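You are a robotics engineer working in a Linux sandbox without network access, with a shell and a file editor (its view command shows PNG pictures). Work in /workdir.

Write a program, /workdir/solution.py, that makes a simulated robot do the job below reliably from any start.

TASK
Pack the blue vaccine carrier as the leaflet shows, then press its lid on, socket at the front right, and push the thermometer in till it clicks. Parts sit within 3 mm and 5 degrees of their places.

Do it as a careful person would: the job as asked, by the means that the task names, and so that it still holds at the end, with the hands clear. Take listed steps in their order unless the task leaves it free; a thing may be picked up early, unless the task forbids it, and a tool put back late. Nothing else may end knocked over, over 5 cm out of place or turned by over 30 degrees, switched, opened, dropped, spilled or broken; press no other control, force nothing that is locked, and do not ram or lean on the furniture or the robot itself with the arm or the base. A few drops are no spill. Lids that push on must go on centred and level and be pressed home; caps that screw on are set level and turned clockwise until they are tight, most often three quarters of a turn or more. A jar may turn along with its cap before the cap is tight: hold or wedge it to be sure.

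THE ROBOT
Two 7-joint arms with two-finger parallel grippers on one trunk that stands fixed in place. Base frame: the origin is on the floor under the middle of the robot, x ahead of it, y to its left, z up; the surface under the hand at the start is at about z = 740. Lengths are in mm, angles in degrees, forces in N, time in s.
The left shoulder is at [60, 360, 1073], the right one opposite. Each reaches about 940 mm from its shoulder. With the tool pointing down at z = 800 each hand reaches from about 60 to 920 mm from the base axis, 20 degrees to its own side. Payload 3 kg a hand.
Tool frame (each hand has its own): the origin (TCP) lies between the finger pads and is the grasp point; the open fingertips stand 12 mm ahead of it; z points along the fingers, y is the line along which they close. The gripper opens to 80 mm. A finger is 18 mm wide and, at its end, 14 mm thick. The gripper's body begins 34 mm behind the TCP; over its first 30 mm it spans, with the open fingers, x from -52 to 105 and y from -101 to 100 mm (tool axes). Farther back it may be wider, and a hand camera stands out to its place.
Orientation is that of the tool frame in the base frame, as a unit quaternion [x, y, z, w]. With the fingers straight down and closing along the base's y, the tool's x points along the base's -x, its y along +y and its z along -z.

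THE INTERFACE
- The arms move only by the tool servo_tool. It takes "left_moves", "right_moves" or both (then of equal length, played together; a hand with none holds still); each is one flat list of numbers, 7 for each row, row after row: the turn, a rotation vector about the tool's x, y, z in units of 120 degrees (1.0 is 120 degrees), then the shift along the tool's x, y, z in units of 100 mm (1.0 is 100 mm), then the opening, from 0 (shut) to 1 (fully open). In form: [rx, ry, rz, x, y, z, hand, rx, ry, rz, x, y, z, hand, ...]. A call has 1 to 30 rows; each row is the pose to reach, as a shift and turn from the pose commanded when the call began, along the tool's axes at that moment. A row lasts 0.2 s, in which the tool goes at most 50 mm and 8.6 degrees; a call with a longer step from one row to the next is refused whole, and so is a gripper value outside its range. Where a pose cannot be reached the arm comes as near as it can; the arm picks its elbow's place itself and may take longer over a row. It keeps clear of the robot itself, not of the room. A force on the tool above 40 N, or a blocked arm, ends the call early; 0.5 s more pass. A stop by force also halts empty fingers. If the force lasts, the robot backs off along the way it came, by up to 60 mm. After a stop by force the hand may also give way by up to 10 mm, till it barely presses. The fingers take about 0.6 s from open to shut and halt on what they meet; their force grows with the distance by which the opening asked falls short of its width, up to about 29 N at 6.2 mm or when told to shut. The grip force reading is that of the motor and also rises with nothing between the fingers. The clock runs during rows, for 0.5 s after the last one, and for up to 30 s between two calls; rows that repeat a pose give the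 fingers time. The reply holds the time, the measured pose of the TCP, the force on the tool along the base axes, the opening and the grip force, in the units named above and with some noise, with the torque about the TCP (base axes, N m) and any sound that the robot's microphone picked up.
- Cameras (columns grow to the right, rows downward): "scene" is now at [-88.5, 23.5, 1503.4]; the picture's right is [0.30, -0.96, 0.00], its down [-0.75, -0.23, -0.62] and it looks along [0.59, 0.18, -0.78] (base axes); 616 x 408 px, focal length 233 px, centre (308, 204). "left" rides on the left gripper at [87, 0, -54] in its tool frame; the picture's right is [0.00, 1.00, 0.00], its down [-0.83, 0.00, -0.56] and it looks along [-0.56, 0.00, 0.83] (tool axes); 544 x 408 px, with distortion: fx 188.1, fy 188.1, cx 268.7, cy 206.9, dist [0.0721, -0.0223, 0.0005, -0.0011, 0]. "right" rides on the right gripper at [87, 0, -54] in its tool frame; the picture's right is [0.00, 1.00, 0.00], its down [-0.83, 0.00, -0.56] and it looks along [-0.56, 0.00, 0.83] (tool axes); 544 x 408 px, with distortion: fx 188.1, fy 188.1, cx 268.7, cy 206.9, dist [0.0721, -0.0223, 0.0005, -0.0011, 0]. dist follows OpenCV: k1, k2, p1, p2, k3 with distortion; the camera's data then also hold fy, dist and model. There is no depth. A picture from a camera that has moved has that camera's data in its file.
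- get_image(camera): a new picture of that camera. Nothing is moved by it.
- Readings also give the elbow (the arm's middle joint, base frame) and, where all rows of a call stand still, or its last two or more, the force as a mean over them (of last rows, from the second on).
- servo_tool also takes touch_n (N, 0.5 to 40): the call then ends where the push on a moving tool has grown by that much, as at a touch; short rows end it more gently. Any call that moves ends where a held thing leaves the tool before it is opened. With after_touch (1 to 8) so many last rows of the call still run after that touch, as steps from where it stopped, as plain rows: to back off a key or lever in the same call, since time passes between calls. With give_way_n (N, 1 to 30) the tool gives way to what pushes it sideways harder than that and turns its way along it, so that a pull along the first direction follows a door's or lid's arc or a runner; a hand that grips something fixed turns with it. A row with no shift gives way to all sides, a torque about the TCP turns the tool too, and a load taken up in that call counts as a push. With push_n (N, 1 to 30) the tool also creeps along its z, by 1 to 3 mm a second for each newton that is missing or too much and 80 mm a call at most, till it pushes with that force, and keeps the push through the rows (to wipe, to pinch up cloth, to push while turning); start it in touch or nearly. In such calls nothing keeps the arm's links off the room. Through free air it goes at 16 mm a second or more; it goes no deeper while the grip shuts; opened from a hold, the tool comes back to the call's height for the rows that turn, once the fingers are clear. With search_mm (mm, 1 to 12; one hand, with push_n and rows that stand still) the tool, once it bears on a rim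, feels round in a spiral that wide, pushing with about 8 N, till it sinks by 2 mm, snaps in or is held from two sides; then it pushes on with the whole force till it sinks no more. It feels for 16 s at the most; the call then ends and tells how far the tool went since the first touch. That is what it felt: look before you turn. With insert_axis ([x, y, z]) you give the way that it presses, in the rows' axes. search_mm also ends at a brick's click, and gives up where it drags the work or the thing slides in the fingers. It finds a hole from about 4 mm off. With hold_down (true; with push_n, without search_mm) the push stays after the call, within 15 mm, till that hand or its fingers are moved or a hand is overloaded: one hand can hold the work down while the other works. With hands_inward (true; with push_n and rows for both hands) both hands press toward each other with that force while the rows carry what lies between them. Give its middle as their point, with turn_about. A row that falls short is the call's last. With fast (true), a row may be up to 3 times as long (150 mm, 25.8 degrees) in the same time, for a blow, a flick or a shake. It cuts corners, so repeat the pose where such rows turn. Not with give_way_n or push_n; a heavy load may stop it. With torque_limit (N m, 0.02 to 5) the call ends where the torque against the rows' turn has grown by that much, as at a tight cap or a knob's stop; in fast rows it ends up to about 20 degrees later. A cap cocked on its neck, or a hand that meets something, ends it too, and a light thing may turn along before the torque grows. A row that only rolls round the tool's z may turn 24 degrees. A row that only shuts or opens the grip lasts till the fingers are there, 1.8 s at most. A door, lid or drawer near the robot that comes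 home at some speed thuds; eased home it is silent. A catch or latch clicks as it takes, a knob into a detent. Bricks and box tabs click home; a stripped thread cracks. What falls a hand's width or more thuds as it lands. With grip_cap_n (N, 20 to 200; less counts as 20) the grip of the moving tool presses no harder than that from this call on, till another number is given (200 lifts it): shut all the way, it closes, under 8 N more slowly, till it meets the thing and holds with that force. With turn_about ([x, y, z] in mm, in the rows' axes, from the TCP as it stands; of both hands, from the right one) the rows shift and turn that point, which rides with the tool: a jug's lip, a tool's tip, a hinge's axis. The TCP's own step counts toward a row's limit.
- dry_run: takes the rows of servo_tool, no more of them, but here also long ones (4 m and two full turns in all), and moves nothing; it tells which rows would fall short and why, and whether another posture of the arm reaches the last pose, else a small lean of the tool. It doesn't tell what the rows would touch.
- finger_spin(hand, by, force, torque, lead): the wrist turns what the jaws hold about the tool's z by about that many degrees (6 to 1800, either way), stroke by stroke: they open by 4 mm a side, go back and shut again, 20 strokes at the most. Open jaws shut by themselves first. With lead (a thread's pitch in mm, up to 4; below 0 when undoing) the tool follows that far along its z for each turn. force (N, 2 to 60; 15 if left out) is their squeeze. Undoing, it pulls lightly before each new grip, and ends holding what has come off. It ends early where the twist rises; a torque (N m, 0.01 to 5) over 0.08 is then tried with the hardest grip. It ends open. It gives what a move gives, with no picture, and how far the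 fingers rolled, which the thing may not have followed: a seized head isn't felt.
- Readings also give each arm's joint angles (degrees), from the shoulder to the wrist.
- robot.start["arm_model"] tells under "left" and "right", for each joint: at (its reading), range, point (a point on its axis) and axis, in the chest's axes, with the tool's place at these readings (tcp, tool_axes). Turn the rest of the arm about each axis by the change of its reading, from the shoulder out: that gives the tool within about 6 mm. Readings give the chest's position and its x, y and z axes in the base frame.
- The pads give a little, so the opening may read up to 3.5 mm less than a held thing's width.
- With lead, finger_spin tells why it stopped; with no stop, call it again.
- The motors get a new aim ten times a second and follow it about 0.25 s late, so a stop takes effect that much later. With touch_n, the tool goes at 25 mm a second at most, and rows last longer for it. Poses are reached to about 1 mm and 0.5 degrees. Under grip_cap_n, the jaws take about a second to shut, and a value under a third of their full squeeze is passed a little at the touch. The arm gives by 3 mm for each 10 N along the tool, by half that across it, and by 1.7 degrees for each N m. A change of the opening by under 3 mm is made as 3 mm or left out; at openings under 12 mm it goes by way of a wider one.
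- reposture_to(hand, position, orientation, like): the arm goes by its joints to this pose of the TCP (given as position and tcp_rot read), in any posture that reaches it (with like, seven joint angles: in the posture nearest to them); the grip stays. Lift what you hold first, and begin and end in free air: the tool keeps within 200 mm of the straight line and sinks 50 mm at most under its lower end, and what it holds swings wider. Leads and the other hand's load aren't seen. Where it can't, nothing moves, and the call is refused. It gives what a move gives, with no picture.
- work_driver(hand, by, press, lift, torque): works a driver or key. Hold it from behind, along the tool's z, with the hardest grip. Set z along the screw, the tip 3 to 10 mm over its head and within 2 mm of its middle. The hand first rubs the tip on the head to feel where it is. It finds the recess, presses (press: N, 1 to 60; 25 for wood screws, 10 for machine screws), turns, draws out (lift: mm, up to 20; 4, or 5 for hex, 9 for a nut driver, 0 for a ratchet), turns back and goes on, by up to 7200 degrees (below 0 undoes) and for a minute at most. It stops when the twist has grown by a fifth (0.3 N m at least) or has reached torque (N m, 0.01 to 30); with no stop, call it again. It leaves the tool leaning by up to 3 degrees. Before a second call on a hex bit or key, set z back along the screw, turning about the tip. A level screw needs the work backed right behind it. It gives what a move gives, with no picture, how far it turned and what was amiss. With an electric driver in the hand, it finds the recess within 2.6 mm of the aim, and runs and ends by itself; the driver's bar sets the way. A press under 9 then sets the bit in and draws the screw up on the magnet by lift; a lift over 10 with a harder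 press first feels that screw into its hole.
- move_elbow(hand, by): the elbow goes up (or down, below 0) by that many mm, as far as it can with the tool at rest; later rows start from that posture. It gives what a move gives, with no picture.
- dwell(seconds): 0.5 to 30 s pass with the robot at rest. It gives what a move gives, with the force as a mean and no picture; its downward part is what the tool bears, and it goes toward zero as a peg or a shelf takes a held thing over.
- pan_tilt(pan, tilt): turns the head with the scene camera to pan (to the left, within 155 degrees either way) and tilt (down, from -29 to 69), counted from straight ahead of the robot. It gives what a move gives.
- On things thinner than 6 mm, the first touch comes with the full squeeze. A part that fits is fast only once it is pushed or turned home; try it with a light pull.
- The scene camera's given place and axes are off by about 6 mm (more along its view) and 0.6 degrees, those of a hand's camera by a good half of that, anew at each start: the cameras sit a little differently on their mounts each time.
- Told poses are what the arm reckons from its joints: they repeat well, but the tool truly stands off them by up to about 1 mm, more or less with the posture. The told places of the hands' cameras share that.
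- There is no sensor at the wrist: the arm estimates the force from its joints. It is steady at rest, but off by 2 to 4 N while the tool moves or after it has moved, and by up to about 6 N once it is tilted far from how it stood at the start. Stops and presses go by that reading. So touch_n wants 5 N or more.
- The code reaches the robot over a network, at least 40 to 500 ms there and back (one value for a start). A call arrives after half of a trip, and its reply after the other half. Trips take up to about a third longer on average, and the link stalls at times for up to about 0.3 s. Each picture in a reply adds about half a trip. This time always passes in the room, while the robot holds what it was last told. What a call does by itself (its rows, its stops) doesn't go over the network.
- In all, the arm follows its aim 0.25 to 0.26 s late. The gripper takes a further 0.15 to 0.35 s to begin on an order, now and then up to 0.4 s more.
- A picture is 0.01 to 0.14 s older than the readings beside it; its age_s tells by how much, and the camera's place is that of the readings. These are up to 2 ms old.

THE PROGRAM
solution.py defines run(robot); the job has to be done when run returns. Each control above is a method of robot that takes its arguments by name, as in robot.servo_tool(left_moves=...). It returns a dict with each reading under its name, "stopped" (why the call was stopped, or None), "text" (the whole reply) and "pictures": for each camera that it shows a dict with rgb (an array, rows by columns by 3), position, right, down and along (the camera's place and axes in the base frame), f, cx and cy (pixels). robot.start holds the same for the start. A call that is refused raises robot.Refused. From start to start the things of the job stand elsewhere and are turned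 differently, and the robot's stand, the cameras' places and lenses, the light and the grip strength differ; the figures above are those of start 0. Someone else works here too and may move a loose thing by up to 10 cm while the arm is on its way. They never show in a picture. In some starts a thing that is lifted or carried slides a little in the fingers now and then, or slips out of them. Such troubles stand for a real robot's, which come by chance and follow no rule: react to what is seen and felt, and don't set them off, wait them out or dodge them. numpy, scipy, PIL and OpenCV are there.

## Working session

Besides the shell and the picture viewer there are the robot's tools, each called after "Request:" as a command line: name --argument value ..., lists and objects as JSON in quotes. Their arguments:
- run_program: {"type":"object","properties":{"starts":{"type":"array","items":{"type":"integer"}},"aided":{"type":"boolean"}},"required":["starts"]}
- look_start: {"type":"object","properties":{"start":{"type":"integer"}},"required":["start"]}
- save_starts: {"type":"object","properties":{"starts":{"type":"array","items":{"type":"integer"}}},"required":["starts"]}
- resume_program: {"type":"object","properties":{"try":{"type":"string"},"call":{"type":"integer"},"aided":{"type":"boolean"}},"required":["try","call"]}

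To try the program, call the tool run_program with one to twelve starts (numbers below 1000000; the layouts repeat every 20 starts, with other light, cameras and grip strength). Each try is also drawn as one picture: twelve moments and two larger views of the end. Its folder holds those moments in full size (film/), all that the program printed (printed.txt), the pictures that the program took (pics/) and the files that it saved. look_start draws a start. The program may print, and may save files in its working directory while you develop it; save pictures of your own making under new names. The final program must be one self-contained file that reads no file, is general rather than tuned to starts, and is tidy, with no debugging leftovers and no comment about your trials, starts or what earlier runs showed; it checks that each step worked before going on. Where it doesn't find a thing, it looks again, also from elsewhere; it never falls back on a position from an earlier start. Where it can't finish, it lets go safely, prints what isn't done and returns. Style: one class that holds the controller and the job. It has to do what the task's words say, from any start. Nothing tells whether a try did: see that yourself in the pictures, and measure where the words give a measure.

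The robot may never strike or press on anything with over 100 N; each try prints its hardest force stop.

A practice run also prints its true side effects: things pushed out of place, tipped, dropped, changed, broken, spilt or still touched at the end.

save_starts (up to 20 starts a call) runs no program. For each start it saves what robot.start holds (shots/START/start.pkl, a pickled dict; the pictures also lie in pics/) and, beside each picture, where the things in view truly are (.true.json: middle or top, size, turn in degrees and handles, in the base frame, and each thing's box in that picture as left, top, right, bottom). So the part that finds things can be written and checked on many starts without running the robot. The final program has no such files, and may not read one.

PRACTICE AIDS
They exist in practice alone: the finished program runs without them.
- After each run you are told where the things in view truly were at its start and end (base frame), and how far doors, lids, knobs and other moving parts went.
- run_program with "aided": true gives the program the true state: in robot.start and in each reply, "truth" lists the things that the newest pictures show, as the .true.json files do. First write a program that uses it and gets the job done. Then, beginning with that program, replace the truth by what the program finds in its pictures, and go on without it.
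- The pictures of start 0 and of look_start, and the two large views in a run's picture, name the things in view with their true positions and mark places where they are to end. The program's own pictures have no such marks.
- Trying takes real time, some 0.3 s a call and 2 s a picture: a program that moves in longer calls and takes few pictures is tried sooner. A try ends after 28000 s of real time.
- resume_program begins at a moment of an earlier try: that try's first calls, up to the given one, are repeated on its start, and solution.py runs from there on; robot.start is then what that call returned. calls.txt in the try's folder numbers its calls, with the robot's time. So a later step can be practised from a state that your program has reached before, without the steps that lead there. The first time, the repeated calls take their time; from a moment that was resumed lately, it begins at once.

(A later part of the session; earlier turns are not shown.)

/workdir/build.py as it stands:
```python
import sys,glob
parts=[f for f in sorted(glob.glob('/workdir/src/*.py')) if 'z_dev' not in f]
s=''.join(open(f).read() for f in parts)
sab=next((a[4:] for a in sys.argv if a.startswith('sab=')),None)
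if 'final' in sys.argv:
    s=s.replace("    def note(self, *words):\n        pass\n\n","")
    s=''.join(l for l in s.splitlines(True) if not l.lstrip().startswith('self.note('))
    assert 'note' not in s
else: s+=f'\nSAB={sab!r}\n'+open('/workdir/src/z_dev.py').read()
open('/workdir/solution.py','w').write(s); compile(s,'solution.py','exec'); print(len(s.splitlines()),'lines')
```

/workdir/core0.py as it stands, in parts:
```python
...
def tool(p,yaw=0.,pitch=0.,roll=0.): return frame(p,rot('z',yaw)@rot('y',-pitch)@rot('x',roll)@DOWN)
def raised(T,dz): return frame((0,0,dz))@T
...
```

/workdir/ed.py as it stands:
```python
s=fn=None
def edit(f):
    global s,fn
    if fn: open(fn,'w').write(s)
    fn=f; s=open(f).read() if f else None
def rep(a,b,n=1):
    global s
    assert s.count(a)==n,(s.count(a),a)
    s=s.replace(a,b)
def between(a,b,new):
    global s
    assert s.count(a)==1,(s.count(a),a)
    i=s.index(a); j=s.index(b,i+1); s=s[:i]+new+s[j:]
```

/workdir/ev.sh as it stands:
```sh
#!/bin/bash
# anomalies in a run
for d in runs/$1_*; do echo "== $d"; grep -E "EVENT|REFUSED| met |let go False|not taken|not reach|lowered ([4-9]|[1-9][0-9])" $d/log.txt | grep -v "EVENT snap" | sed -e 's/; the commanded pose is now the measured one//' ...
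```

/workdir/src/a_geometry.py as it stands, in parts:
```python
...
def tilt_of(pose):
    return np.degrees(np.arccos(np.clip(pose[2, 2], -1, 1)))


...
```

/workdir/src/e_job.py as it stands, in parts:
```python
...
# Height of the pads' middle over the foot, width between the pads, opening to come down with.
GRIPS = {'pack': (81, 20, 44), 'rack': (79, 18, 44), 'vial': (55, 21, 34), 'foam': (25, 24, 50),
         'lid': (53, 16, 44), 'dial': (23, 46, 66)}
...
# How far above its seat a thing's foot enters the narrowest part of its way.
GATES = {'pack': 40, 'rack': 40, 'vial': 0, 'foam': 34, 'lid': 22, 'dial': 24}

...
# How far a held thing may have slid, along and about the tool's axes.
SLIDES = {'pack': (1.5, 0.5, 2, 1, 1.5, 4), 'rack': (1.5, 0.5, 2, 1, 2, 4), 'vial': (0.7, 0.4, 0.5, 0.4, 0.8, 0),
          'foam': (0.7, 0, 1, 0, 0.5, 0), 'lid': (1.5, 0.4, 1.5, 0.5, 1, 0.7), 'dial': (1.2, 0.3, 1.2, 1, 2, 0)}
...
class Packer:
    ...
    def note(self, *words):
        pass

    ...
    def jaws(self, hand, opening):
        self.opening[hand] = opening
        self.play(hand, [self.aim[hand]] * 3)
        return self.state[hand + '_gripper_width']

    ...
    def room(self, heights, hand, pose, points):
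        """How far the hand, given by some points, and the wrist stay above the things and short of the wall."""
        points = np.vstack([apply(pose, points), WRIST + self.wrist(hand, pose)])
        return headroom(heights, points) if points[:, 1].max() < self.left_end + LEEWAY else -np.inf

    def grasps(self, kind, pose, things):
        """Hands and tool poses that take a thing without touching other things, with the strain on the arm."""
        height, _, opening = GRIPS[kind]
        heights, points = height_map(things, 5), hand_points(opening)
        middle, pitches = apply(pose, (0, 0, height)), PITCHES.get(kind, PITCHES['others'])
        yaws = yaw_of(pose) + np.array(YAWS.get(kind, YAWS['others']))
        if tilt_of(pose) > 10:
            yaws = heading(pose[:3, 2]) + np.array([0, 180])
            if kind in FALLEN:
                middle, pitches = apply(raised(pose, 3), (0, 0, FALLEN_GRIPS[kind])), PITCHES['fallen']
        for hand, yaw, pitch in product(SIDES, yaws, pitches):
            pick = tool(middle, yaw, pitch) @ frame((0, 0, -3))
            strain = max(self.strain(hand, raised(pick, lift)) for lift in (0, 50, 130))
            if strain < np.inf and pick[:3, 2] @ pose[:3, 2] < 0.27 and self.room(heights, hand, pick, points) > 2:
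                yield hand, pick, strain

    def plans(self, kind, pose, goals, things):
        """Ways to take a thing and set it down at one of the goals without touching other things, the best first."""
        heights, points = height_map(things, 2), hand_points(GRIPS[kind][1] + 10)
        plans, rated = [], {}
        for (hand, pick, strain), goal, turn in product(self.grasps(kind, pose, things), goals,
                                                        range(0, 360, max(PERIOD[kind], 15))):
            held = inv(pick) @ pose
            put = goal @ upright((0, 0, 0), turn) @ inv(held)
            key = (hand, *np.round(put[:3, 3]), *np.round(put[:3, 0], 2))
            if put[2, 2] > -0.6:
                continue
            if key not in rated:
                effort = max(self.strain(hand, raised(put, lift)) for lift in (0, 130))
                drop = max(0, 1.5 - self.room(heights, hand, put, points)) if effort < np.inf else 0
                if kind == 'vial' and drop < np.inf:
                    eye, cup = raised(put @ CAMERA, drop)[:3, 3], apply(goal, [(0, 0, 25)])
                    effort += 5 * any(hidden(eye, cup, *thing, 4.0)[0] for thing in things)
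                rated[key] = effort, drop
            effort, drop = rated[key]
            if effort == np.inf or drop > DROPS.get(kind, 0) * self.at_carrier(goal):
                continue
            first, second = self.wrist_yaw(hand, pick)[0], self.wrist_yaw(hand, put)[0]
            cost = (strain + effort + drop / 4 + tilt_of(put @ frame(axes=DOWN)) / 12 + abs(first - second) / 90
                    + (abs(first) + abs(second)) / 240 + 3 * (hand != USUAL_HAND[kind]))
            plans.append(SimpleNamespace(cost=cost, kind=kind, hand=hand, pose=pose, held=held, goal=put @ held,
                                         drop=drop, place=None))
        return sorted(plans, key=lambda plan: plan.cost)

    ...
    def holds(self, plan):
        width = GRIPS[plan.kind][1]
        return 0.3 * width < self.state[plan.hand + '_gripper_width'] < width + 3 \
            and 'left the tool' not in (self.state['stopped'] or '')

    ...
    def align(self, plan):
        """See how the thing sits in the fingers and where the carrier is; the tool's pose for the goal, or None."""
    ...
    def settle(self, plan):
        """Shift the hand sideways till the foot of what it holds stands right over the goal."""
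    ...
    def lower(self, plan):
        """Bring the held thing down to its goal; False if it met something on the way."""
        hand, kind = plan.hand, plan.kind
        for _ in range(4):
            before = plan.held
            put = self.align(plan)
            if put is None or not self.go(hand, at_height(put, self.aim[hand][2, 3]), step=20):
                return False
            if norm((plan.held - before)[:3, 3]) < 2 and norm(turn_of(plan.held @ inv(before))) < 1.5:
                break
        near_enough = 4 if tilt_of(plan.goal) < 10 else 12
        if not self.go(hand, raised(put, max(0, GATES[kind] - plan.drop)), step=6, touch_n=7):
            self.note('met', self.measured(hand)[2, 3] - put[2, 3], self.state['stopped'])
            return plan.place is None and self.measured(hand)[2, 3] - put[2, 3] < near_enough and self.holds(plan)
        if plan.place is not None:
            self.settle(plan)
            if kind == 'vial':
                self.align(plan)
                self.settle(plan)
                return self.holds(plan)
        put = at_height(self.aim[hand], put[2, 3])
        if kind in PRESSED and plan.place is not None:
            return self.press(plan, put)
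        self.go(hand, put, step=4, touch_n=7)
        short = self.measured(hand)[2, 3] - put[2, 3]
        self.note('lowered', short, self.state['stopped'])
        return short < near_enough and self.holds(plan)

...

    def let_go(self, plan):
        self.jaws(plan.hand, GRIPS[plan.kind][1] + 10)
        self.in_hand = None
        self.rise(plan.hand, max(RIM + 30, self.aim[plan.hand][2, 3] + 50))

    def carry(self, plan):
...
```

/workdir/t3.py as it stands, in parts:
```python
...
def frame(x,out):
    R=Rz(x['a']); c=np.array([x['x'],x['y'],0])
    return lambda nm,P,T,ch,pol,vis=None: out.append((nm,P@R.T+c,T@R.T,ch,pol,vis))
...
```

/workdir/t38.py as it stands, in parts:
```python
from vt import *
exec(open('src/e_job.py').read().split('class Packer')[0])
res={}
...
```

```bash
cd /workdir && cat > e2.py <<'EOF'
from ed import *
edit('src/e_job.py')
rep("'vial': (55, 21, 34)","'vial': (57, 21, 34)")
rep("'rack': 40, 'vial': 0, 'foam': 34","'rack': 40, 'vial': 22.5, 'foam': 34")
rep("'vial': (0.7, 0.4, 0.5, 0.4, 0.8, 0)","'vial': (0.7, 0.3, 2, 0.3, 0.5, 0)")
rep("drop = max(0, 1.5 - self.room(","drop = max(0, (0.7 if kind == 'vial' else 1.5) - self.room(")
rep('''                self.align(plan)
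                self.settle(plan)
                return self.holds(plan)
''','''                self.align(plan)
                self.settle(plan)
''')
rep('''        self.note('lowered', short, self.state['stopped'])
''','''        self.note('lowered', short, self.state['stopped'], self.state[hand + '_force'])
''')
rep('''    def let_go(self, plan):
        self.jaws(plan.hand, GRIPS[plan.kind][1] + 10)
''','''    def let_go(self, plan):
        """Open a little at first, so that the pads guide what drops, and draw the hand up."""
        for gap in (3, 10):
            self.jaws(plan.hand, GRIPS[plan.kind][1] + gap)
''')
rep('''            pick = tool(middle, yaw, pitch) @ frame((0, 0, -3))
''','''            over_shoulder = min(abs(pitch) / 8, 3) if kind == 'pack' and tilt_of(pose) <= 10 else 0
            pick = raised(tool(middle, yaw, pitch), over_shoulder) @ frame((0, 0, -3))
''')
edit(None)
EOF
python3 e2.py && sed -n '/def lower/,/def push(/p' src/e_job.py && cat plan_test.py | head -40
```

```text
    def lower(self, plan):
        """Bring the held thing down to its goal; False if it met something on the way."""
        hand, kind = plan.hand, plan.kind
        for _ in range(4):
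            before = plan.held
            put = self.align(plan)
            if put is None or not self.go(hand, at_height(put, self.aim[hand][2, 3]), step=20):
                return False
            if norm((plan.held - before)[:3, 3]) < 2 and norm(turn_of(plan.held @ inv(before))) < 1.5:
                break
        near_enough = 4 if tilt_of(plan.goal) < 10 else 12
        if not self.go(hand, raised(put, max(0, GATES[kind] - plan.drop)), step=6, touch_n=7):
            self.note('met', self.measured(hand)[2, 3] - put[2, 3], self.state['stopped'])
            return plan.place is None and self.measured(hand)[2, 3] - put[2, 3] < near_enough and self.holds(plan)
        if plan.place is not None:
            self.settle(plan)
            if kind == 'vial':
                self.align(plan)
                self.settle(plan)
        put = at_height(self.aim[hand], put[2, 3])
        if kind in PRESSED and plan.place is not None:
            return self.press(plan, put)
        self.go(hand, put, step=4, touch_n=7)
        short = self.measured(hand)[2, 3] - put[2, 3]
        self.note('lowered', short, self.state['stopped'], self.state[hand + '_force'])
        return short < near_enough and self.holds(plan)

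    def push(self, hand, **options):
import sys,pickle,json,glob
src=''.join(open(f).read() for f in sorted(glob.glob('/workdir/src/*.py')) if 'z_dev' not in f); exec(src)
np.set_printoptions(precision=0,suppress=True,linewidth=200)
TN={'insulated carrier':'carrier','ice pack':'pack','vial rack':'rack','vaccine vial':'vial','foam pad':'foam','carrier lid':'lid','dial thermometer':'dial'}
class Fake:
    def __init__(s,st): s.start=st
def world(s):
    st=pickle.load(open(f'shots/{s}/start.pkl','rb')); P=Packer(Fake(st)); P.reachable=lambda *a:True; P.make_way_for=lambda h:None
    seen=[]
    for cam in ('scene','left','right'):
        j=json.load(open(f'shots/{s}/pics/000_{cam}.true.json')); j=j if isinstance(j,list) else j.get('things',j)
        for t in j:
            k=TN.get(t['name'])
            if k and not any(n==k and norm(np.subtract(c,t['centre']))<3 for n,c in seen):
                seen.append((k,t['centre'])); c=t['centre']
                if k=='carrier': P.carrier=upright((c[0],c[1],TABLE),wrap(t['yaw'],90))
                else: P.loose[k].append(upright((c[0],c[1],TRAY),t['yaw']+90))
    return P
if __name__=='__main__':
  for s in map(int,sys.argv[1:]):
    P=world(s); out=[]
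    for k in ['pack']*4+['rack']+['vial']*4+['foam','lid','dial']:
        for _ in range(3):
            if not P.loose[k]: out.append(k+'?'); break
            p=P.choose(k)
            if p is None: out.append(k+' NONE'); break
            P.loose[k]=[o for o in P.loose[k] if o is not p.pose]
            pick=p.pose@inv(p.held); put=p.goal@inv(p.held); other=P.shoulder['left' if p.hand=='right' else 'right']
            d=min(norm((x[:3,3]-other)[:2]) for x in (pick,put))
            out.append(f"{k[0]}{p.hand[0].upper()}{p.cost:.1f}"+(f"/t{tilt_of(pick@frame(axes=DOWN)):.0f}" if tilt_of(pick@frame(axes=DOWN))>1 else '')+(f"/d{p.drop:.0f}" if p.drop>1 and k!='vial' else '')+(f"/X{d:.0f}" if d<400 else '')+('' if p.place is not None else '>relay'))
            if p.place is None: P.loose[k].append(p.goal); continue
            P.packed[k].append(p.place)
            P.vacated.append((k,p.pose))
            break
    print(s,' '.join(out),flush=True)
```

```bash
cd /workdir && python3 build.py
```

```text
1323 lines
```

Request:
run_program --starts '[72,73,74,75,76,77,78,79,80,81,82,83]' --aided true

```text
start 72: the program ran to its end; ended at 564 s after 306 calls; force stops 0; side effects: none; picture: runs/023_start72/film.png
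truly, at the start (base frame, mm): insulated carrier middle [591.0, 60.0, 808.0], turned -90.0 degrees; ice pack middle [376.0, 422.0, 787.0], turned -81.0 degrees; ice pack middle [398.0, 284.0, 787.0], turned -81.0 degrees; ice pack middle [499.0, 252.0, 787.0], turned 9.0 degrees; ice pack middle [625.0, 272.0, 787.0], turned 9.0 degrees; vial rack middle [400.0, -157.0, 785.0], turned 97.0 degrees; vaccine vial middle [400.0, -249.0, 771.0], turned -179.0 degrees; vaccine vial middle [430.0, -335.0, 771.0], turned -7.0 degrees; vaccine vial middle [537.0, -341.0, 771.0], turned 68.0 degrees; vaccine vial middle [486.0, -314.0, 771.0], turned -99.0 degrees; foam pad middle [568.0, -191.0, 760.0], turned -90.0 degrees; carrier lid middle [547.0, 411.0, 776.0], turned -81.0 degrees; dial thermometer middle [590.0, -346.0, 760.0], turned -90.0 degrees; vial tray middle [506.0, -241.0, 750.0], turned -90.0 degrees; ice pack tray middle [508.0, 368.0, 746.0], turned -81.0 degrees
truly, at the end (base frame, mm): insulated carrier middle [591.0, 60.0, 808.0], turned -90.0 degrees; carrier lid middle [591.0, 60.0, 897.0], turned -90.0 degrees; dial thermometer middle [532.0, 0.0, 915.0], turned -91.0 degrees; ice pack tray middle [508.0, 368.0, 746.0], turned -81.0 degrees
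The carrier is packed and shut, and the thermometer is in its socket.
clock 563.8 pictures 70 cpu 17

start 73: the program ran to its end; ended at 669 s after 339 calls; force stops 0; side effects: none; picture: runs/023_start73/film.png
truly, at the start (base frame, mm): insulated carrier middle [466.0, 134.0, 808.0], turned -93.0 degrees; ice pack middle [351.0, 516.0, 787.0], turned -92.0 degrees; ice pack middle [346.0, 376.0, 787.0], turned -92.0 degrees; ice pack middle [438.0, 325.0, 787.0], turned -2.0 degrees; ice pack middle [566.0, 321.0, 787.0], turned -2.0 degrees; vial rack middle [369.0, -101.0, 785.0], turned -94.0 degrees; vaccine vial middle [325.0, -267.0, 771.0], turned 126.0 degrees; vaccine vial middle [372.0, -220.0, 771.0], turned -78.0 degrees; vaccine vial middle [313.0, -212.0, 771.0], turned -55.0 degrees; vaccine vial middle [472.0, -285.0, 771.0], turned -46.0 degrees; foam pad middle [523.0, -147.0, 760.0], turned -94.0 degrees; carrier lid middle [516.0, 471.0, 776.0], turned -92.0 degrees; dial thermometer middle [534.0, -304.0, 760.0], turned -94.0 degrees; vial tray middle [457.0, -193.0, 750.0], turned -94.0 degrees; vaccine carrier leaflet middle [880.0, 35.0, 873.0], turned -96.0 degrees
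truly, at the end (base frame, mm): insulated carrier middle [466.0, 134.0, 808.0], turned -93.0 degrees; carrier lid middle [466.0, 134.0, 897.0], turned -93.0 degrees; dial thermometer middle [402.0, 77.0, 915.0], turned -98.0 degrees; ice pack tray middle [470.0, 437.0, 746.0], turned -92.0 degrees
The carrier is packed and shut, and the thermometer is in its socket.
clock 668.7 pictures 74 cpu 20

start 74: the program ran to its end; ended at 635 s after 335 calls; force stops 0; side effects: none; picture: runs/023_start74/film.png
truly, at the start (base frame, mm): insulated carrier middle [518.0, 127.0, 808.0], turned -109.0 degrees; ice pack middle [329.0, 514.0, 787.0], turned -91.0 degrees; ice pack middle [326.0, 375.0, 787.0], turned -91.0 degrees; ice pack middle [420.0, 325.0, 787.0], turned -1.0 degrees; ice pack middle [548.0, 323.0, 787.0], turned -1.0 degrees; vial rack middle [415.0, -142.0, 785.0], turned 11.0 degrees; vaccine vial middle [457.0, -238.0, 771.0], turned -84.0 degrees; vaccine vial middle [493.0, -275.0, 771.0], turned 41.0 degrees; vaccine vial middle [370.0, -235.0, 771.0], turned -75.0 degrees; vaccine vial middle [370.0, -305.0, 771.0], turned 52.0 degrees; foam pad middle [561.0, -152.0, 760.0], turned -84.0 degrees; carrier lid middle [495.0, 473.0, 776.0], turned -91.0 degrees; dial thermometer middle [600.0, -303.0, 760.0], turned -84.0 degrees; vial tray middle [504.0, -208.0, 750.0], turned -84.0 degrees; ice pack tray middle [450.0, 437.0, 746.0], turned -91.0 degrees; vaccine carrier leaflet middle [858.0, 136.0, 873.0], turned -76.0 degrees
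truly, at the end (base frame, mm): insulated carrier middle [518.0, 127.0, 808.0], turned -108.0 degrees; carrier lid middle [518.0, 127.0, 897.0], turned -109.0 degrees; dial thermometer middle [442.0, 90.0, 915.0], turned -87.0 degrees; ice pack tray middle [450.0, 437.0, 746.0], turned -91.0 degrees
The carrier is packed and shut, and the thermometer is in its socket.
clock 634.8 pictures 75 cpu 20

start 75: the program ran to its end; ended at 611 s after 348 calls; force stops 0; side effects: none; picture: runs/023_start75/film.png
truly, at the start (base frame, mm): insulated carrier middle [487.0, 217.0, 808.0], turned -86.0 degrees; ice pack middle [298.0, 615.0, 787.0], turned 122.0 degrees; ice pack middle [303.0, 454.0, 787.0], turned -84.0 degrees; ice pack middle [401.0, 416.0, 787.0], turned 6.0 degrees; ice pack middle [529.0, 428.0, 787.0], turned 6.0 degrees; vial rack middle [331.0, -9.0, 785.0], turned -84.0 degrees; vaccine vial middle [400.0, -160.0, 771.0], turned -154.0 degrees; vaccine vial middle [441.0, -202.0, 771.0], turned -156.0 degrees; vaccine vial middle [301.0, -146.0, 771.0], turned -107.0 degrees; vaccine vial middle [302.0, -220.0, 771.0], turned -3.0 degrees; foam pad middle [490.0, -28.0, 760.0], turned -84.0 degrees; carrier lid middle [459.0, 571.0, 776.0], turned -84.0 degrees; dial thermometer middle [556.0, -188.0, 758.0], turned 62.0 degrees; vaccine carrier leaflet middle [832.0, 230.0, 873.0], turned -76.0 degrees; ice pack tray middle [418.0, 531.0, 746.0], turned -84.0 degrees; vial tray middle [433.0, -84.0, 750.0], turned -84.0 degrees
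truly, at the end (base frame, mm): insulated carrier middle [487.0, 217.0, 808.0], turned -86.0 degrees; carrier lid middle [487.0, 217.0, 897.0], turned -86.0 degrees; dial thermometer middle [431.0, 152.0, 915.0], turned 74.0 degrees; ice pack tray middle [418.0, 531.0, 746.0], turned -84.0 degrees
The carrier is packed and shut, and the thermometer is in its socket.
clock 611.4 pictures 74 cpu 19

start 76: the program ran to its end; ended at 677 s after 377 calls; force stops 0; side effects: none; picture: runs/023_start76/film.png
truly, at the start (base frame, mm): insulated carrier middle [599.0, 215.0, 808.0], turned -89.0 degrees; ice pack middle [419.0, 569.0, 787.0], turned -90.0 degrees; ice pack middle [420.0, 429.0, 787.0], turned -90.0 degrees; ice pack middle [514.0, 382.0, 787.0], turned 0.0 degrees; ice pack middle [642.0, 382.0, 787.0], turned 0.0 degrees; vial rack middle [477.0, -20.0, 785.0], turned -84.0 degrees; vaccine vial middle [525.0, -175.0, 771.0], turned 177.0 degrees; vaccine vial middle [573.0, -219.0, 771.0], turned 12.0 degrees; vaccine vial middle [496.0, -95.0, 771.0], turned -138.0 degrees; vaccine vial middle [617.0, -209.0, 771.0], turned 70.0 degrees; foam pad middle [636.0, -37.0, 760.0], turned -84.0 degrees; carrier lid middle [587.0, 531.0, 776.0], turned -90.0 degrees; dial thermometer middle [676.0, -188.0, 760.0], turned -84.0 degrees; vial tray middle [580.0, -94.0, 750.0], turned -84.0 degrees; ice pack tray middle [542.0, 495.0, 746.0], turned -90.0 degrees
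truly, at the end (base frame, mm): insulated carrier middle [599.0, 215.0, 808.0], turned -89.0 degrees; carrier lid middle [599.0, 215.0, 897.0], turned -89.0 degrees; dial thermometer middle [541.0, 154.0, 915.0], turned -82.0 degrees; ice pack tray middle [542.0, 495.0, 746.0], turned -90.0 degrees
The carrier is packed and shut, and the thermometer is in its socket.
clock 677.2 pictures 79 cpu 22

start 77: the program ran to its end; ended at 589 s after 320 calls; force stops 0; side effects: none; picture: runs/023_start77/film.png
truly, at the start (base frame, mm): insulated carrier middle [509.0, 249.0, 808.0], turned -85.0 degrees; ice pack middle [403.0, 668.0, 787.0], turned 71.0 degrees; ice pack middle [384.0, 509.0, 787.0], turned -99.0 degrees; ice pack middle [470.0, 448.0, 787.0], turned -9.0 degrees; ice pack middle [596.0, 429.0, 787.0], turned -9.0 degrees; vial rack middle [410.0, 13.0, 785.0], turned -95.0 degrees; vaccine vial middle [528.0, -108.0, 771.0], turned 162.0 degrees; vaccine vial middle [532.0, -170.0, 771.0], turned -21.0 degrees; vaccine vial middle [398.0, -84.0, 771.0], turned -46.0 degrees; vaccine vial middle [441.0, -88.0, 771.0], turned -177.0 degrees; foam pad middle [572.0, 4.0, 760.0], turned -86.0 degrees; carrier lid middle [564.0, 584.0, 776.0], turned -99.0 degrees; dial thermometer middle [606.0, -149.0, 760.0], turned -86.0 degrees; vial tray middle [514.0, -51.0, 750.0], turned -86.0 degrees; ice pack tray middle [514.0, 555.0, 746.0], turned -99.0 degrees; vaccine carrier leaflet middle [889.0, 265.0, 873.0], turned -92.0 degrees
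truly, at the end (base frame, mm): insulated carrier middle [509.0, 249.0, 808.0], turned -85.0 degrees; carrier lid middle [509.0, 249.0, 897.0], turned -85.0 degrees; dial thermometer middle [454.0, 184.0, 915.0], turned -78.0 degrees; ice pack tray middle [514.0, 555.0, 746.0], turned -99.0 degrees
The carrier is packed and shut, and the thermometer is in its socket.
clock 589.3 pictures 71 cpu 19

start 78: the program ran to its end; ended at 585 s after 324 calls; force stops 0; side effects: none; picture: runs/023_start78/film.png
truly, at the start (base frame, mm): insulated carrier middle [448.0, 271.0, 808.0], turned -83.0 degrees; ice pack middle [320.0, 633.0, 787.0], turned -87.0 degrees; ice pack middle [328.0, 493.0, 787.0], turned -87.0 degrees; ice pack middle [411.0, 445.0, 787.0], turned -6.0 degrees; ice pack middle [552.0, 458.0, 787.0], turned 3.0 degrees; vial rack middle [364.0, 50.0, 785.0], turned -87.0 degrees; vaccine vial middle [423.0, -76.0, 771.0], turned -164.0 degrees; vaccine vial middle [325.0, -100.0, 771.0], turned -106.0 degrees; vaccine vial middle [365.0, -63.0, 771.0], turned -80.0 degrees; vaccine vial middle [478.0, -114.0, 771.0], turned 102.0 degrees; foam pad middle [523.0, 23.0, 760.0], turned -87.0 degrees; carrier lid middle [489.0, 603.0, 776.0], turned -87.0 degrees; dial thermometer middle [528.0, -117.0, 758.0], turned 179.0 degrees; vial tray middle [464.0, -30.0, 750.0], turned -87.0 degrees; ice pack tray middle [446.0, 565.0, 746.0], turned -87.0 degrees
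truly, at the end (base frame, mm): insulated carrier middle [449.0, 271.0, 808.0], turned -83.0 degrees; carrier lid middle [449.0, 271.0, 897.0], turned -83.0 degrees; dial thermometer middle [395.0, 204.0, 915.0], turned 170.0 degrees; ice pack tray middle [446.0, 565.0, 746.0], turned -87.0 degrees
The carrier is packed and shut, and the thermometer is in its socket.
clock 584.7 pictures 72 cpu 18

start 79: the program ran to its end; ended at 662 s after 319 calls; force stops 0; side effects: none; picture: runs/023_start79/film.png
truly, at the start (base frame, mm): insulated carrier middle [463.0, 168.0, 808.0], turned -98.0 degrees; ice pack middle [279.0, 553.0, 787.0], turned -95.0 degrees; ice pack middle [267.0, 414.0, 787.0], turned -95.0 degrees; ice pack middle [357.0, 358.0, 787.0], turned -5.0 degrees; ice pack middle [485.0, 348.0, 787.0], turned -5.0 degrees; vial rack middle [313.0, -55.0, 785.0], turned -90.0 degrees; vaccine vial middle [438.0, -238.0, 771.0], turned 13.0 degrees; vaccine vial middle [338.0, -179.0, 771.0], turned -83.0 degrees; vaccine vial middle [380.0, -249.0, 771.0], turned -109.0 degrees; vaccine vial middle [330.0, -245.0, 771.0], turned -147.0 degrees; foam pad middle [470.0, -90.0, 760.0], turned -90.0 degrees; carrier lid middle [442.0, 501.0, 776.0], turned -95.0 degrees; dial thermometer middle [493.0, -245.0, 760.0], turned -90.0 degrees; vaccine carrier leaflet middle [806.0, 75.0, 873.0], turned -73.0 degrees; ice pack tray middle [394.0, 468.0, 746.0], turned -95.0 degrees
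truly, at the end (base frame, mm): insulated carrier middle [463.0, 168.0, 808.0], turned -98.0 degrees; carrier lid middle [463.0, 168.0, 897.0], turned -98.0 degrees; dial thermometer middle [395.0, 117.0, 915.0], turned -97.0 degrees; ice pack tray middle [394.0, 468.0, 746.0], turned -95.0 degrees
The carrier is packed and shut, and the thermometer is in its socket.
clock 662.1 pictures 72 cpu 19

start 80: the program ran to its end; ended at 650 s after 334 calls; force stops 0; side effects: none; picture: runs/023_start80/film.png
truly, at the start (base frame, mm): insulated carrier middle [468.0, 102.0, 808.0], turned -86.0 degrees; ice pack middle [336.0, 459.0, 787.0], turned -79.0 degrees; ice pack middle [364.0, 322.0, 787.0], turned -79.0 degrees; ice pack middle [465.0, 294.0, 787.0], turned 11.0 degrees; ice pack middle [591.0, 319.0, 787.0], turned 11.0 degrees; vial rack middle [376.0, -109.0, 785.0], turned -87.0 degrees; vaccine vial middle [494.0, -247.0, 771.0], turned 42.0 degrees; vaccine vial middle [501.0, -313.0, 771.0], turned 142.0 degrees; vaccine vial middle [410.0, -270.0, 771.0], turned 69.0 degrees; vaccine vial middle [409.0, -319.0, 771.0], turned 59.0 degrees; foam pad middle [534.0, -135.0, 760.0], turned -87.0 degrees; carrier lid middle [508.0, 454.0, 776.0], turned -79.0 degrees; dial thermometer middle [576.0, -259.0, 759.0], turned -166.0 degrees; vial tray middle [475.0, -188.0, 750.0], turned -87.0 degrees; vaccine carrier leaflet middle [882.0, 12.0, 873.0], turned -74.0 degrees; ice pack tray middle [471.0, 410.0, 746.0], turned -79.0 degrees
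truly, at the end (base frame, mm): insulated carrier middle [468.0, 102.0, 808.0], turned -86.0 degrees; carrier lid middle [468.0, 102.0, 897.0], turned -86.0 degrees; dial thermometer middle [412.0, 38.0, 915.0], turned -164.0 degrees; ice pack tray middle [471.0, 410.0, 746.0], turned -79.0 degrees
The carrier is packed and shut, and the thermometer is in its socket.
clock 650.0 pictures 73 cpu 21

start 81: the program ran to its end; ended at 740 s after 410 calls; force stops 0; side effects: none; picture: runs/023_start81/film.png
truly, at the start (base frame, mm): insulated carrier middle [509.0, 146.0, 808.0], turned -92.0 degrees; ice pack middle [334.0, 521.0, 787.0], turned -95.0 degrees; ice pack middle [322.0, 381.0, 787.0], turned -95.0 degrees; ice pack middle [411.0, 326.0, 787.0], turned -5.0 degrees; ice pack middle [539.0, 315.0, 787.0], turned -5.0 degrees; vial rack middle [363.0, -55.0, 785.0], turned -90.0 degrees; vaccine vial middle [328.0, -170.0, 771.0], turned -166.0 degrees; vaccine vial middle [479.0, -239.0, 771.0], turned 62.0 degrees; vaccine vial middle [340.0, -225.0, 771.0], turned 58.0 degrees; vaccine vial middle [602.0, -237.0, 771.0], turned -54.0 degrees; foam pad middle [520.0, -90.0, 760.0], turned -90.0 degrees; carrier lid middle [497.0, 468.0, 776.0], turned -95.0 degrees; dial thermometer middle [543.0, -245.0, 760.0], turned -90.0 degrees; vial tray middle [458.0, -140.0, 750.0], turned -90.0 degrees; ice pack tray middle [449.0, 436.0, 746.0], turned -95.0 degrees; vaccine carrier leaflet middle [829.0, 253.0, 873.0], turned -71.0 degrees
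truly, at the end (base frame, mm): insulated carrier middle [510.0, 146.0, 808.0], turned -92.0 degrees; carrier lid middle [510.0, 146.0, 897.0], turned -92.0 degrees; dial thermometer middle [448.0, 88.0, 915.0], turned -89.0 degrees; ice pack tray middle [449.0, 436.0, 746.0], turned -95.0 degrees
The carrier is packed and shut, and the thermometer is in its socket.
clock 739.7 pictures 92 cpu 33

start 82: the program ran to its end; ended at 588 s after 316 calls; force stops 0; side effects: none; picture: runs/023_start82/film.png
truly, at the start (base frame, mm): insulated carrier middle [588.0, 131.0, 808.0], turned -89.0 degrees; ice pack middle [413.0, 539.0, 787.0], turned -77.0 degrees; ice pack middle [413.0, 386.0, 787.0], turned -94.0 degrees; ice pack middle [504.0, 333.0, 787.0], turned -4.0 degrees; ice pack middle [631.0, 325.0, 787.0], turned -4.0 degrees; vial rack middle [463.0, -55.0, 785.0], turned -90.0 degrees; vaccine vial middle [515.0, -190.0, 771.0], turned -149.0 degrees; vaccine vial middle [587.0, -223.0, 771.0], turned 46.0 degrees; vaccine vial middle [451.0, -189.0, 771.0], turned -7.0 degrees; vaccine vial middle [417.0, -139.0, 771.0], turned 179.0 degrees; foam pad middle [634.0, -79.0, 760.0], turned 89.0 degrees; carrier lid middle [586.0, 477.0, 776.0], turned -94.0 degrees; dial thermometer middle [643.0, -245.0, 760.0], turned -90.0 degrees; vial tray middle [558.0, -140.0, 750.0], turned -90.0 degrees; vaccine carrier leaflet middle [972.0, 195.0, 873.0], turned -81.0 degrees; ice pack tray middle [539.0, 444.0, 746.0], turned -94.0 degrees
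truly, at the end (base frame, mm): insulated carrier middle [588.0, 131.0, 808.0], turned -89.0 degrees; carrier lid middle [588.0, 131.0, 897.0], turned -89.0 degrees; dial thermometer middle [529.0, 71.0, 915.0], turned -88.0 degrees; ice pack tray middle [539.0, 444.0, 746.0], turned -94.0 degrees
The carrier is packed and shut, and the thermometer is in its socket.
clock 588.1 pictures 70 cpu 18

start 83: the program ran to its end; ended at 733 s after 346 calls; force stops 0; side effects: none; picture: runs/023_start83/film.png
truly, at the start (base frame, mm): insulated carrier middle [691.0, 187.0, 808.0], turned -87.0 degrees; ice pack middle [498.0, 590.0, 787.0], turned -92.0 degrees; ice pack middle [493.0, 450.0, 787.0], turned -92.0 degrees; ice pack middle [585.0, 399.0, 787.0], turned -2.0 degrees; ice pack middle [713.0, 394.0, 787.0], turned -2.0 degrees; vial rack middle [513.0, -5.0, 785.0], turned -90.0 degrees; vaccine vial middle [745.0, -174.0, 771.0], turned 180.0 degrees; vaccine vial middle [597.0, -181.0, 771.0], turned -86.0 degrees; vaccine vial middle [473.0, -75.0, 771.0], turned 2.0 degrees; vaccine vial middle [477.0, -216.0, 771.0], turned 110.0 degrees; foam pad middle [670.0, -40.0, 760.0], turned -90.0 degrees; carrier lid middle [663.0, 545.0, 776.0], turned -92.0 degrees; dial thermometer middle [693.0, -195.0, 760.0], turned -90.0 degrees; ice pack tray middle [617.0, 510.0, 746.0], turned -92.0 degrees; vial tray middle [608.0, -90.0, 750.0], turned -90.0 degrees
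truly, at the end (base frame, mm): insulated carrier middle [691.0, 187.0, 808.0], turned -87.0 degrees; carrier lid middle [691.0, 187.0, 897.0], turned -87.0 degrees; dial thermometer middle [634.0, 124.0, 915.0], turned -86.0 degrees; ice pack tray middle [617.0, 510.0, 746.0], turned -92.0 degrees
The carrier is packed and shut, and the thermometer is in its socket.
clock 733.0 pictures 77 cpu 19
```

```bash
cd /workdir; cp -r src src_023; ./ev.sh 023; python3 verify.py 023; grep -h -B2 RELEASE runs/023_*/log.txt | grep -E "RELEASE|lowered" | paste - - | sed -e 's/\[[0-9]*\] p[0-9]* //g' | cut -c1-150
```

```text
== runs/023_start72
== runs/023_start73
   [159] EVENT None row 5 (left hand): the held thing left the tool [437.6, 324.7, 860.9]
[159] p23 let go False row 5 (left hand): the held thing left the tool; 
== runs/023_start74
REFUSED it found no way there; nothing moved
[515] p61 not reachable left pick [495.1 472.6 800.5] [ 0.  0. -1.]
== runs/023_start75
[234] p33 not taken None
== runs/023_start76
[399] p52 not reachable left pick [ 575.  -219.2  804. ] [ 0.  0. -1.]
[399] p52 not reachable left put [573.4 240.7 843.2] [ 0.  0. -1.]
[399] p52 not reachable left pick [ 527.  -174.9  804. ] [ 0.  0. -1.]
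[399] p52 not reachable left put [573.4 240.7 843.2] [ 0.  0. -1.]
[399] p52 not reachable left pick [494.5 -94.  804. ] [ 0.  0. -1.]
[399] p52 not reachable left put [573.4 240.7 843.2] [ 0.  0. -1.]
== runs/023_start77
== runs/023_start78
[393] p51 not reachable right pick [423.  -76.9 804.3] [ 0.  0. -1.]
== runs/023_start79
== runs/023_start80
[586] p67 not taken None
== runs/023_start81
   [303] EVENT None row 5 (right hand): the held thing left the tool [328.5, -169.6, 833.2]
[303] p42 let go False row 5 (right hand): the held thing left the tool;
   [408] EVENT None row 7 (right hand): the held thing left the tool [341.0, -226.0, 854.2]
[408] p56 let go False row 7 (right hand): the held thing left the tool;
[438] p60 not reachable right pick [ 341.2 -294.5  769. ] [ 0.   0.8 -0.6]
[438] p60 not reachable right pick [ 341.2 -294.3  769.2] [ 0.   0.7 -0.7]
[438] p60 not reachable right pick [ 341.2 -294.1  769.4] [ 0.   0.6 -0.8]
== runs/023_start82
== runs/023_start83
[575] p61 not reachable left pick [668.8 -40.3 773. ] [ 0.  0. -1.]
[575] p61 not reachable left pick [669.1 -40.2 773. ] [-0.1 -0.  -1. ]
[575] p61 not reachable left pick [668.4 -40.3 773. ] [ 0.1  0.  -1. ]
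023_start72 pack x4 d1.4 z803-803 t0 y0 | rack x1 d1.0 z801-801 t0 y0 | vial x4 d1.0 z792-792 t0 y0 | pad x1 d0.0 z864-864 t0 y2
023_start73 pack x4 d1.2 z803-803 t0 y1 | rack x1 d1.0 z801-801 t0 y1 | vial x4 d1.8 z792-792 t0 y0 | pad x1 d0.0 z864-864 t0 y1
023_start74 pack x4 d1.9 z803-803 t0 y1 | rack x1 d1.0 z801-801 t0 y1 | vial x4 d1.4 z792-792 t0 y0 | pad x1 d2.2 z864-864 t0 y0
023_start75 pack x4 d1.9 z803-803 t0 y1 | rack x1 d1.0 z801-801 t0 y0 | vial x4 d1.8 z792-792 t0 y0 | pad x1 d1.0 z864-864 t0 y1
023_start76 pack x4 d1.9 z803-803 t0 y0 | rack x1 d1.4 z801-801 t0 y0 | vial x4 d1.5 z792-792 t0 y0 | pad x1 d0.0 z864-864 t0 y1
023_start77 pack x4 d2.1 z803-803 t0 y1 | rack x1 d0.0 z801-801 t0 y0 | vial x4 d0.9 z792-792 t0 y0 | pad x1 d0.0 z864-864 t0 y1
023_start78 pack x4 d1.5 z803-803 t0 y2 | rack x1 d1.0 z801-801 t0 y1 | vial x4 d1.4 z792-792 t0 y0 | pad x1 d1.0 z864-864 t0 y0
023_start79 pack x4 d1.6 z803-803 t0 y0 | rack x1 d0.0 z801-801 t0 y0 | vial x4 d1.1 z792-792 t0 y0 | pad x1 d1.0 z864-864 t0 y1
023_start80 pack x4 d1.5 z803-803 t0 y1 | rack x1 d0.0 z801-801 t0 y0 | vial x4 d0.8 z792-792 t0 y0 | pad x1 d0.0 z864-864 t0 y1
023_start81 pack x4 d2.0 z803-803 t0 y1 | rack x1 d0.0 z801-801 t0 y0 | vial x4 d1.3 z792-792 t0 y0 | pad x1 d0.0 z864-864 t0 y1
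023_start82 pack x4 d2.1 z803-803 t0 y1 | rack x1 d1.0 z801-801 t0 y1 | vial x4 d0.7 z792-792 t0 y0 | pad x1 d0.0 z864-864 t0 y1
023_start83 pack x4 d1.8 z803-803 t0 y0 | rack x1 d0.0 z801-801 t0 y0 | vial x4 d1.4 z792-792 t0 y0 | pad x1 d0.0 z864-864 t0 y1
lowered 0.24 None [-0.5, -1.5, 0.7]	RELEASE tool [1. 0. 0.] z 811.0 tilt 0 tcp z 843.5 yaw 0
lowered 0.33 None [-0.3, 0.5, 0.3]	RELEASE tool [ 0.9 -0.1 -0. ] z 811.0 tilt 0 tcp z 843.7 yaw 1
lowered 0.11 None [-0.6, -0.6, 1.1]	RELEASE tool [1. 0. 0.] z 811.0 tilt 0 tcp z 843.7 yaw 91
lowered 0.19 None [-1.6, 1.1, -0.1]	RELEASE tool [ 0.9 -1.1 -0. ] z 810.0 tilt 0 tcp z 842.8 yaw -179
lowered 0.69 None [2.2, -1.0, 0.5]	RELEASE tool [0.3 0.6 0. ] z 811.0 tilt 1 tcp z 842.8 yaw -3
lowered 0.1 None [-0.4, -0.3, -1.1]	RELEASE tool [ 0.4 -0.5  0. ] z 811.0 tilt 0 tcp z 843.1 yaw -3
lowered -0.24 None [1.5, 0.0, -2.6]	RELEASE tool [ 0.4 -1.4  0. ] z 810.0 tilt 0 tcp z 843.8 yaw 87
lowered -0.07 None [-0.9, -2.0, -0.8]	RELEASE tool [0.3 0.6 0. ] z 810.0 tilt 1 tcp z 843.3 yaw -93
lowered 0.39 None [-0.7, 0.8, 3.1]	RELEASE tool [ 1.1 -1.  -0. ] z 810.0 tilt 0 tcp z 843.0 yaw -3
lowered 1.07 None [-1.6, -0.9, 1.8]	RELEASE tool [-0.4 -0.7  0. ] z 811.0 tilt 0 tcp z 843.2 yaw -19
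lowered 0.78 None [-1.2, -1.1, 3.9]	RELEASE tool [-0.1 -0.2 -0. ] z 811.0 tilt 1 tcp z 843.1 yaw 72
lowered 0.46 None [-1.3, -0.2, 1.8]	RELEASE tool [1.4 0.6 0. ] z 811.0 tilt 1 tcp z 842.9 yaw 162
lowered -0.28 None [-0.4, -1.1, -0.3]	RELEASE tool [0.9 0.  0. ] z 810.0 tilt 1 tcp z 842.7 yaw 4
lowered 0.33 None [-1.7, 0.5, 0.0]	RELEASE tool [ 0.7 -0.1  0. ] z 811.0 tilt 1 tcp z 842.9 yaw 4
lowered 0.61 None [-0.2, -2.1, 1.4]	RELEASE tool [-0.   0.1 -0. ] z 811.0 tilt 0 tcp z 842.9 yaw 94
lowered 0.37 None [0.4, 1.2, 1.5]	RELEASE tool [ 1.  -0.1  0. ] z 810.0 tilt 0 tcp z 842.5 yaw -86
lowered -0.15 None [-1.1, 0.7, -0.9]	RELEASE tool [-0.4  0.6 -0. ] z 810.0 tilt 0 tcp z 842.9 yaw -179
lowered -0.2 None [0.9, -0.2, 0.7]	RELEASE tool [ 0.3 -0.2  0. ] z 810.0 tilt 1 tcp z 843.5 yaw 1
lowered 0.26 None [1.1, -1.0, 2.2]	RELEASE tool [-0.2 -1.3  0. ] z 810.0 tilt 1 tcp z 842.9 yaw 1
lowered 0.73 None [1.5, -1.0, 1.1]	RELEASE tool [0.4 0.6 0. ] z 810.0 tilt 1 tcp z 843.2 yaw -179
lowered 0.71 None [0.3, -1.0, 0.3]	RELEASE tool [-0.2  0.9  0. ] z 811.0 tilt 0 tcp z 843.1 yaw 4
lowered -0.05 None [0.0, -1.9, 0.7]	RELEASE tool [-0.3 -0.1 -0. ] z 810.0 tilt 1 tcp z 842.6 yaw -176
lowered -0.13 None [0.8, -0.5, 0.0]	RELEASE tool [ 0.8  0.  -0. ] z 811.0 tilt 1 tcp z 843.3 yaw 94
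lowered 0.76 None [0.4, 0.6, 2.8]	RELEASE tool [-0.2 -0.   0. ] z 811.0 tilt 0 tcp z 842.4 yaw 5
lowered 0.83 None [1.5, 0.2, 0.8]	RELEASE tool [-0.4  0.1  0. ] z 811.0 tilt 0 tcp z 844.4 yaw 7
lowered 0.92 None [0.1, -0.9, 1.3]	RELEASE tool [ 0.2 -0.5 -0. ] z 811.0 tilt 1 tcp z 843.1 yaw 96
lowered 0.55 None [-0.2, -1.2, 2.9]	RELEASE tool [-0.   0.3  0. ] z 810.0 tilt 1 tcp z 843.4 yaw -174
lowered 0.41 None [-0.7, 0.6, 1.5]	RELEASE tool [ 0.1 -0.7  0. ] z 810.0 tilt 1 tcp z 842.9 yaw 7
lowered -0.38 None [0.3, 0.1, -0.1]	RELEASE tool [ 0.3 -0.3  0. ] z 811.0 tilt 1 tcp z 842.9 yaw 7
lowered -0.4 None [2.2, 0.0, -0.4]	RELEASE tool [0.2 0.3 0. ] z 810.0 tilt 1 tcp z 842.9 yaw -8
lowered 0.24 None [-0.1, 1.4, -0.6]	RELEASE tool [ 0.2 -0.3  0. ] z 811.0 tilt 1 tcp z 842.6 yaw 82
lowered 0.58 None [-0.5, 0.0, 1.2]	RELEASE tool [ 0.2 -0.3  0. ] z 810.0 tilt 2 tcp z 843.0 yaw 172
lowered 0.52 None [-0.4, 0.3, 1.1]	RELEASE tool [ 0.7 -0.7  0. ] z 810.0 tilt 0 tcp z 843.6 yaw 4
lowered 0.89 None [0.1, 0.0, 2.4]	RELEASE tool [ 1.   0.2 -0. ] z 811.0 tilt 0 tcp z 842.6 yaw 4
lowered 0.75 None [-0.6, -0.7, 1.1]	RELEASE tool [ 1.   0.2 -0. ] z 810.0 tilt 1 tcp z 845.1 yaw 94
lowered 0.71 None [-1.3, -1.2, 1.7]	RELEASE tool [ 0.2 -0.7  0. ] z 810.0 tilt 1 tcp z 843.1 yaw -176
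lowered -0.05 None [-0.6, 0.3, 2.1]	RELEASE tool [-0.2  0.2 -0. ] z 811.0 tilt 0 tcp z 843.3 yaw -2
RELEASE tool [ 155.5 -290.7   -0.4] z 771.0 tilt 0 tcp z 833.2 yaw 0	lowered 0.3 None [1.2, 0.8, 1.5]
RELEASE tool [ 0.7 -0.3 -0. ] z 811.0 tilt 0 tcp z 842.9 yaw -2	lowered 0.23 None [0.0, -0.5, 0.9]
RELEASE tool [ 0.9 -0.1  0. ] z 810.0 tilt 0 tcp z 844.4 yaw 88	RELEASE tool [-144.4  386.1    0.6] z 760.0 tilt 81 tcp z 854.2 yaw -180
lowered 0.17 None [0.6, 0.8, 2.4]	RELEASE tool [ 0.7 -0.3 -0. ] z 811.0 tilt 0 tcp z 842.4 yaw 178
lowered 0.71 None [0.8, 0.4, 0.7]	RELEASE tool [-0.  1.  0.] z 810.0 tilt 1 tcp z 843.2 yaw 1
lowered 0.57 None [0.8, 1.4, 0.3]	RELEASE tool [-0.4 -0.4 -0. ] z 811.0 tilt 1 tcp z 842.7 yaw 1
lowered 0.45 None [0.0, 0.7, 0.5]	RELEASE tool [-0.3 -0.3 -0. ] z 810.0 tilt 1 tcp z 843.3 yaw 91
lowered 0.3 None [0.9, -0.6, 0.1]	RELEASE tool [-0.3 -0.3  0. ] z 810.0 tilt 0 tcp z 842.9 yaw -179
lowered -0.39 None [0.6, 2.1, -0.1]	RELEASE tool [1.1 0.9 0. ] z 810.0 tilt 0 tcp z 842.6 yaw 3
lowered 0.46 None [0.6, 0.9, 0.3]	RELEASE tool [0.7 0.9 0. ] z 810.0 tilt 2 tcp z 842.7 yaw 3
lowered -0.03 None [1.5, 1.8, -0.5]	RELEASE tool [ 1.2 -0.1  0. ] z 810.0 tilt 1 tcp z 843.5 yaw -87
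lowered 0.84 None [0.7, 2.3, 2.0]	RELEASE tool [-1.4 -0.7 -0. ] z 811.0 tilt 0 tcp z 843.2 yaw -177
```

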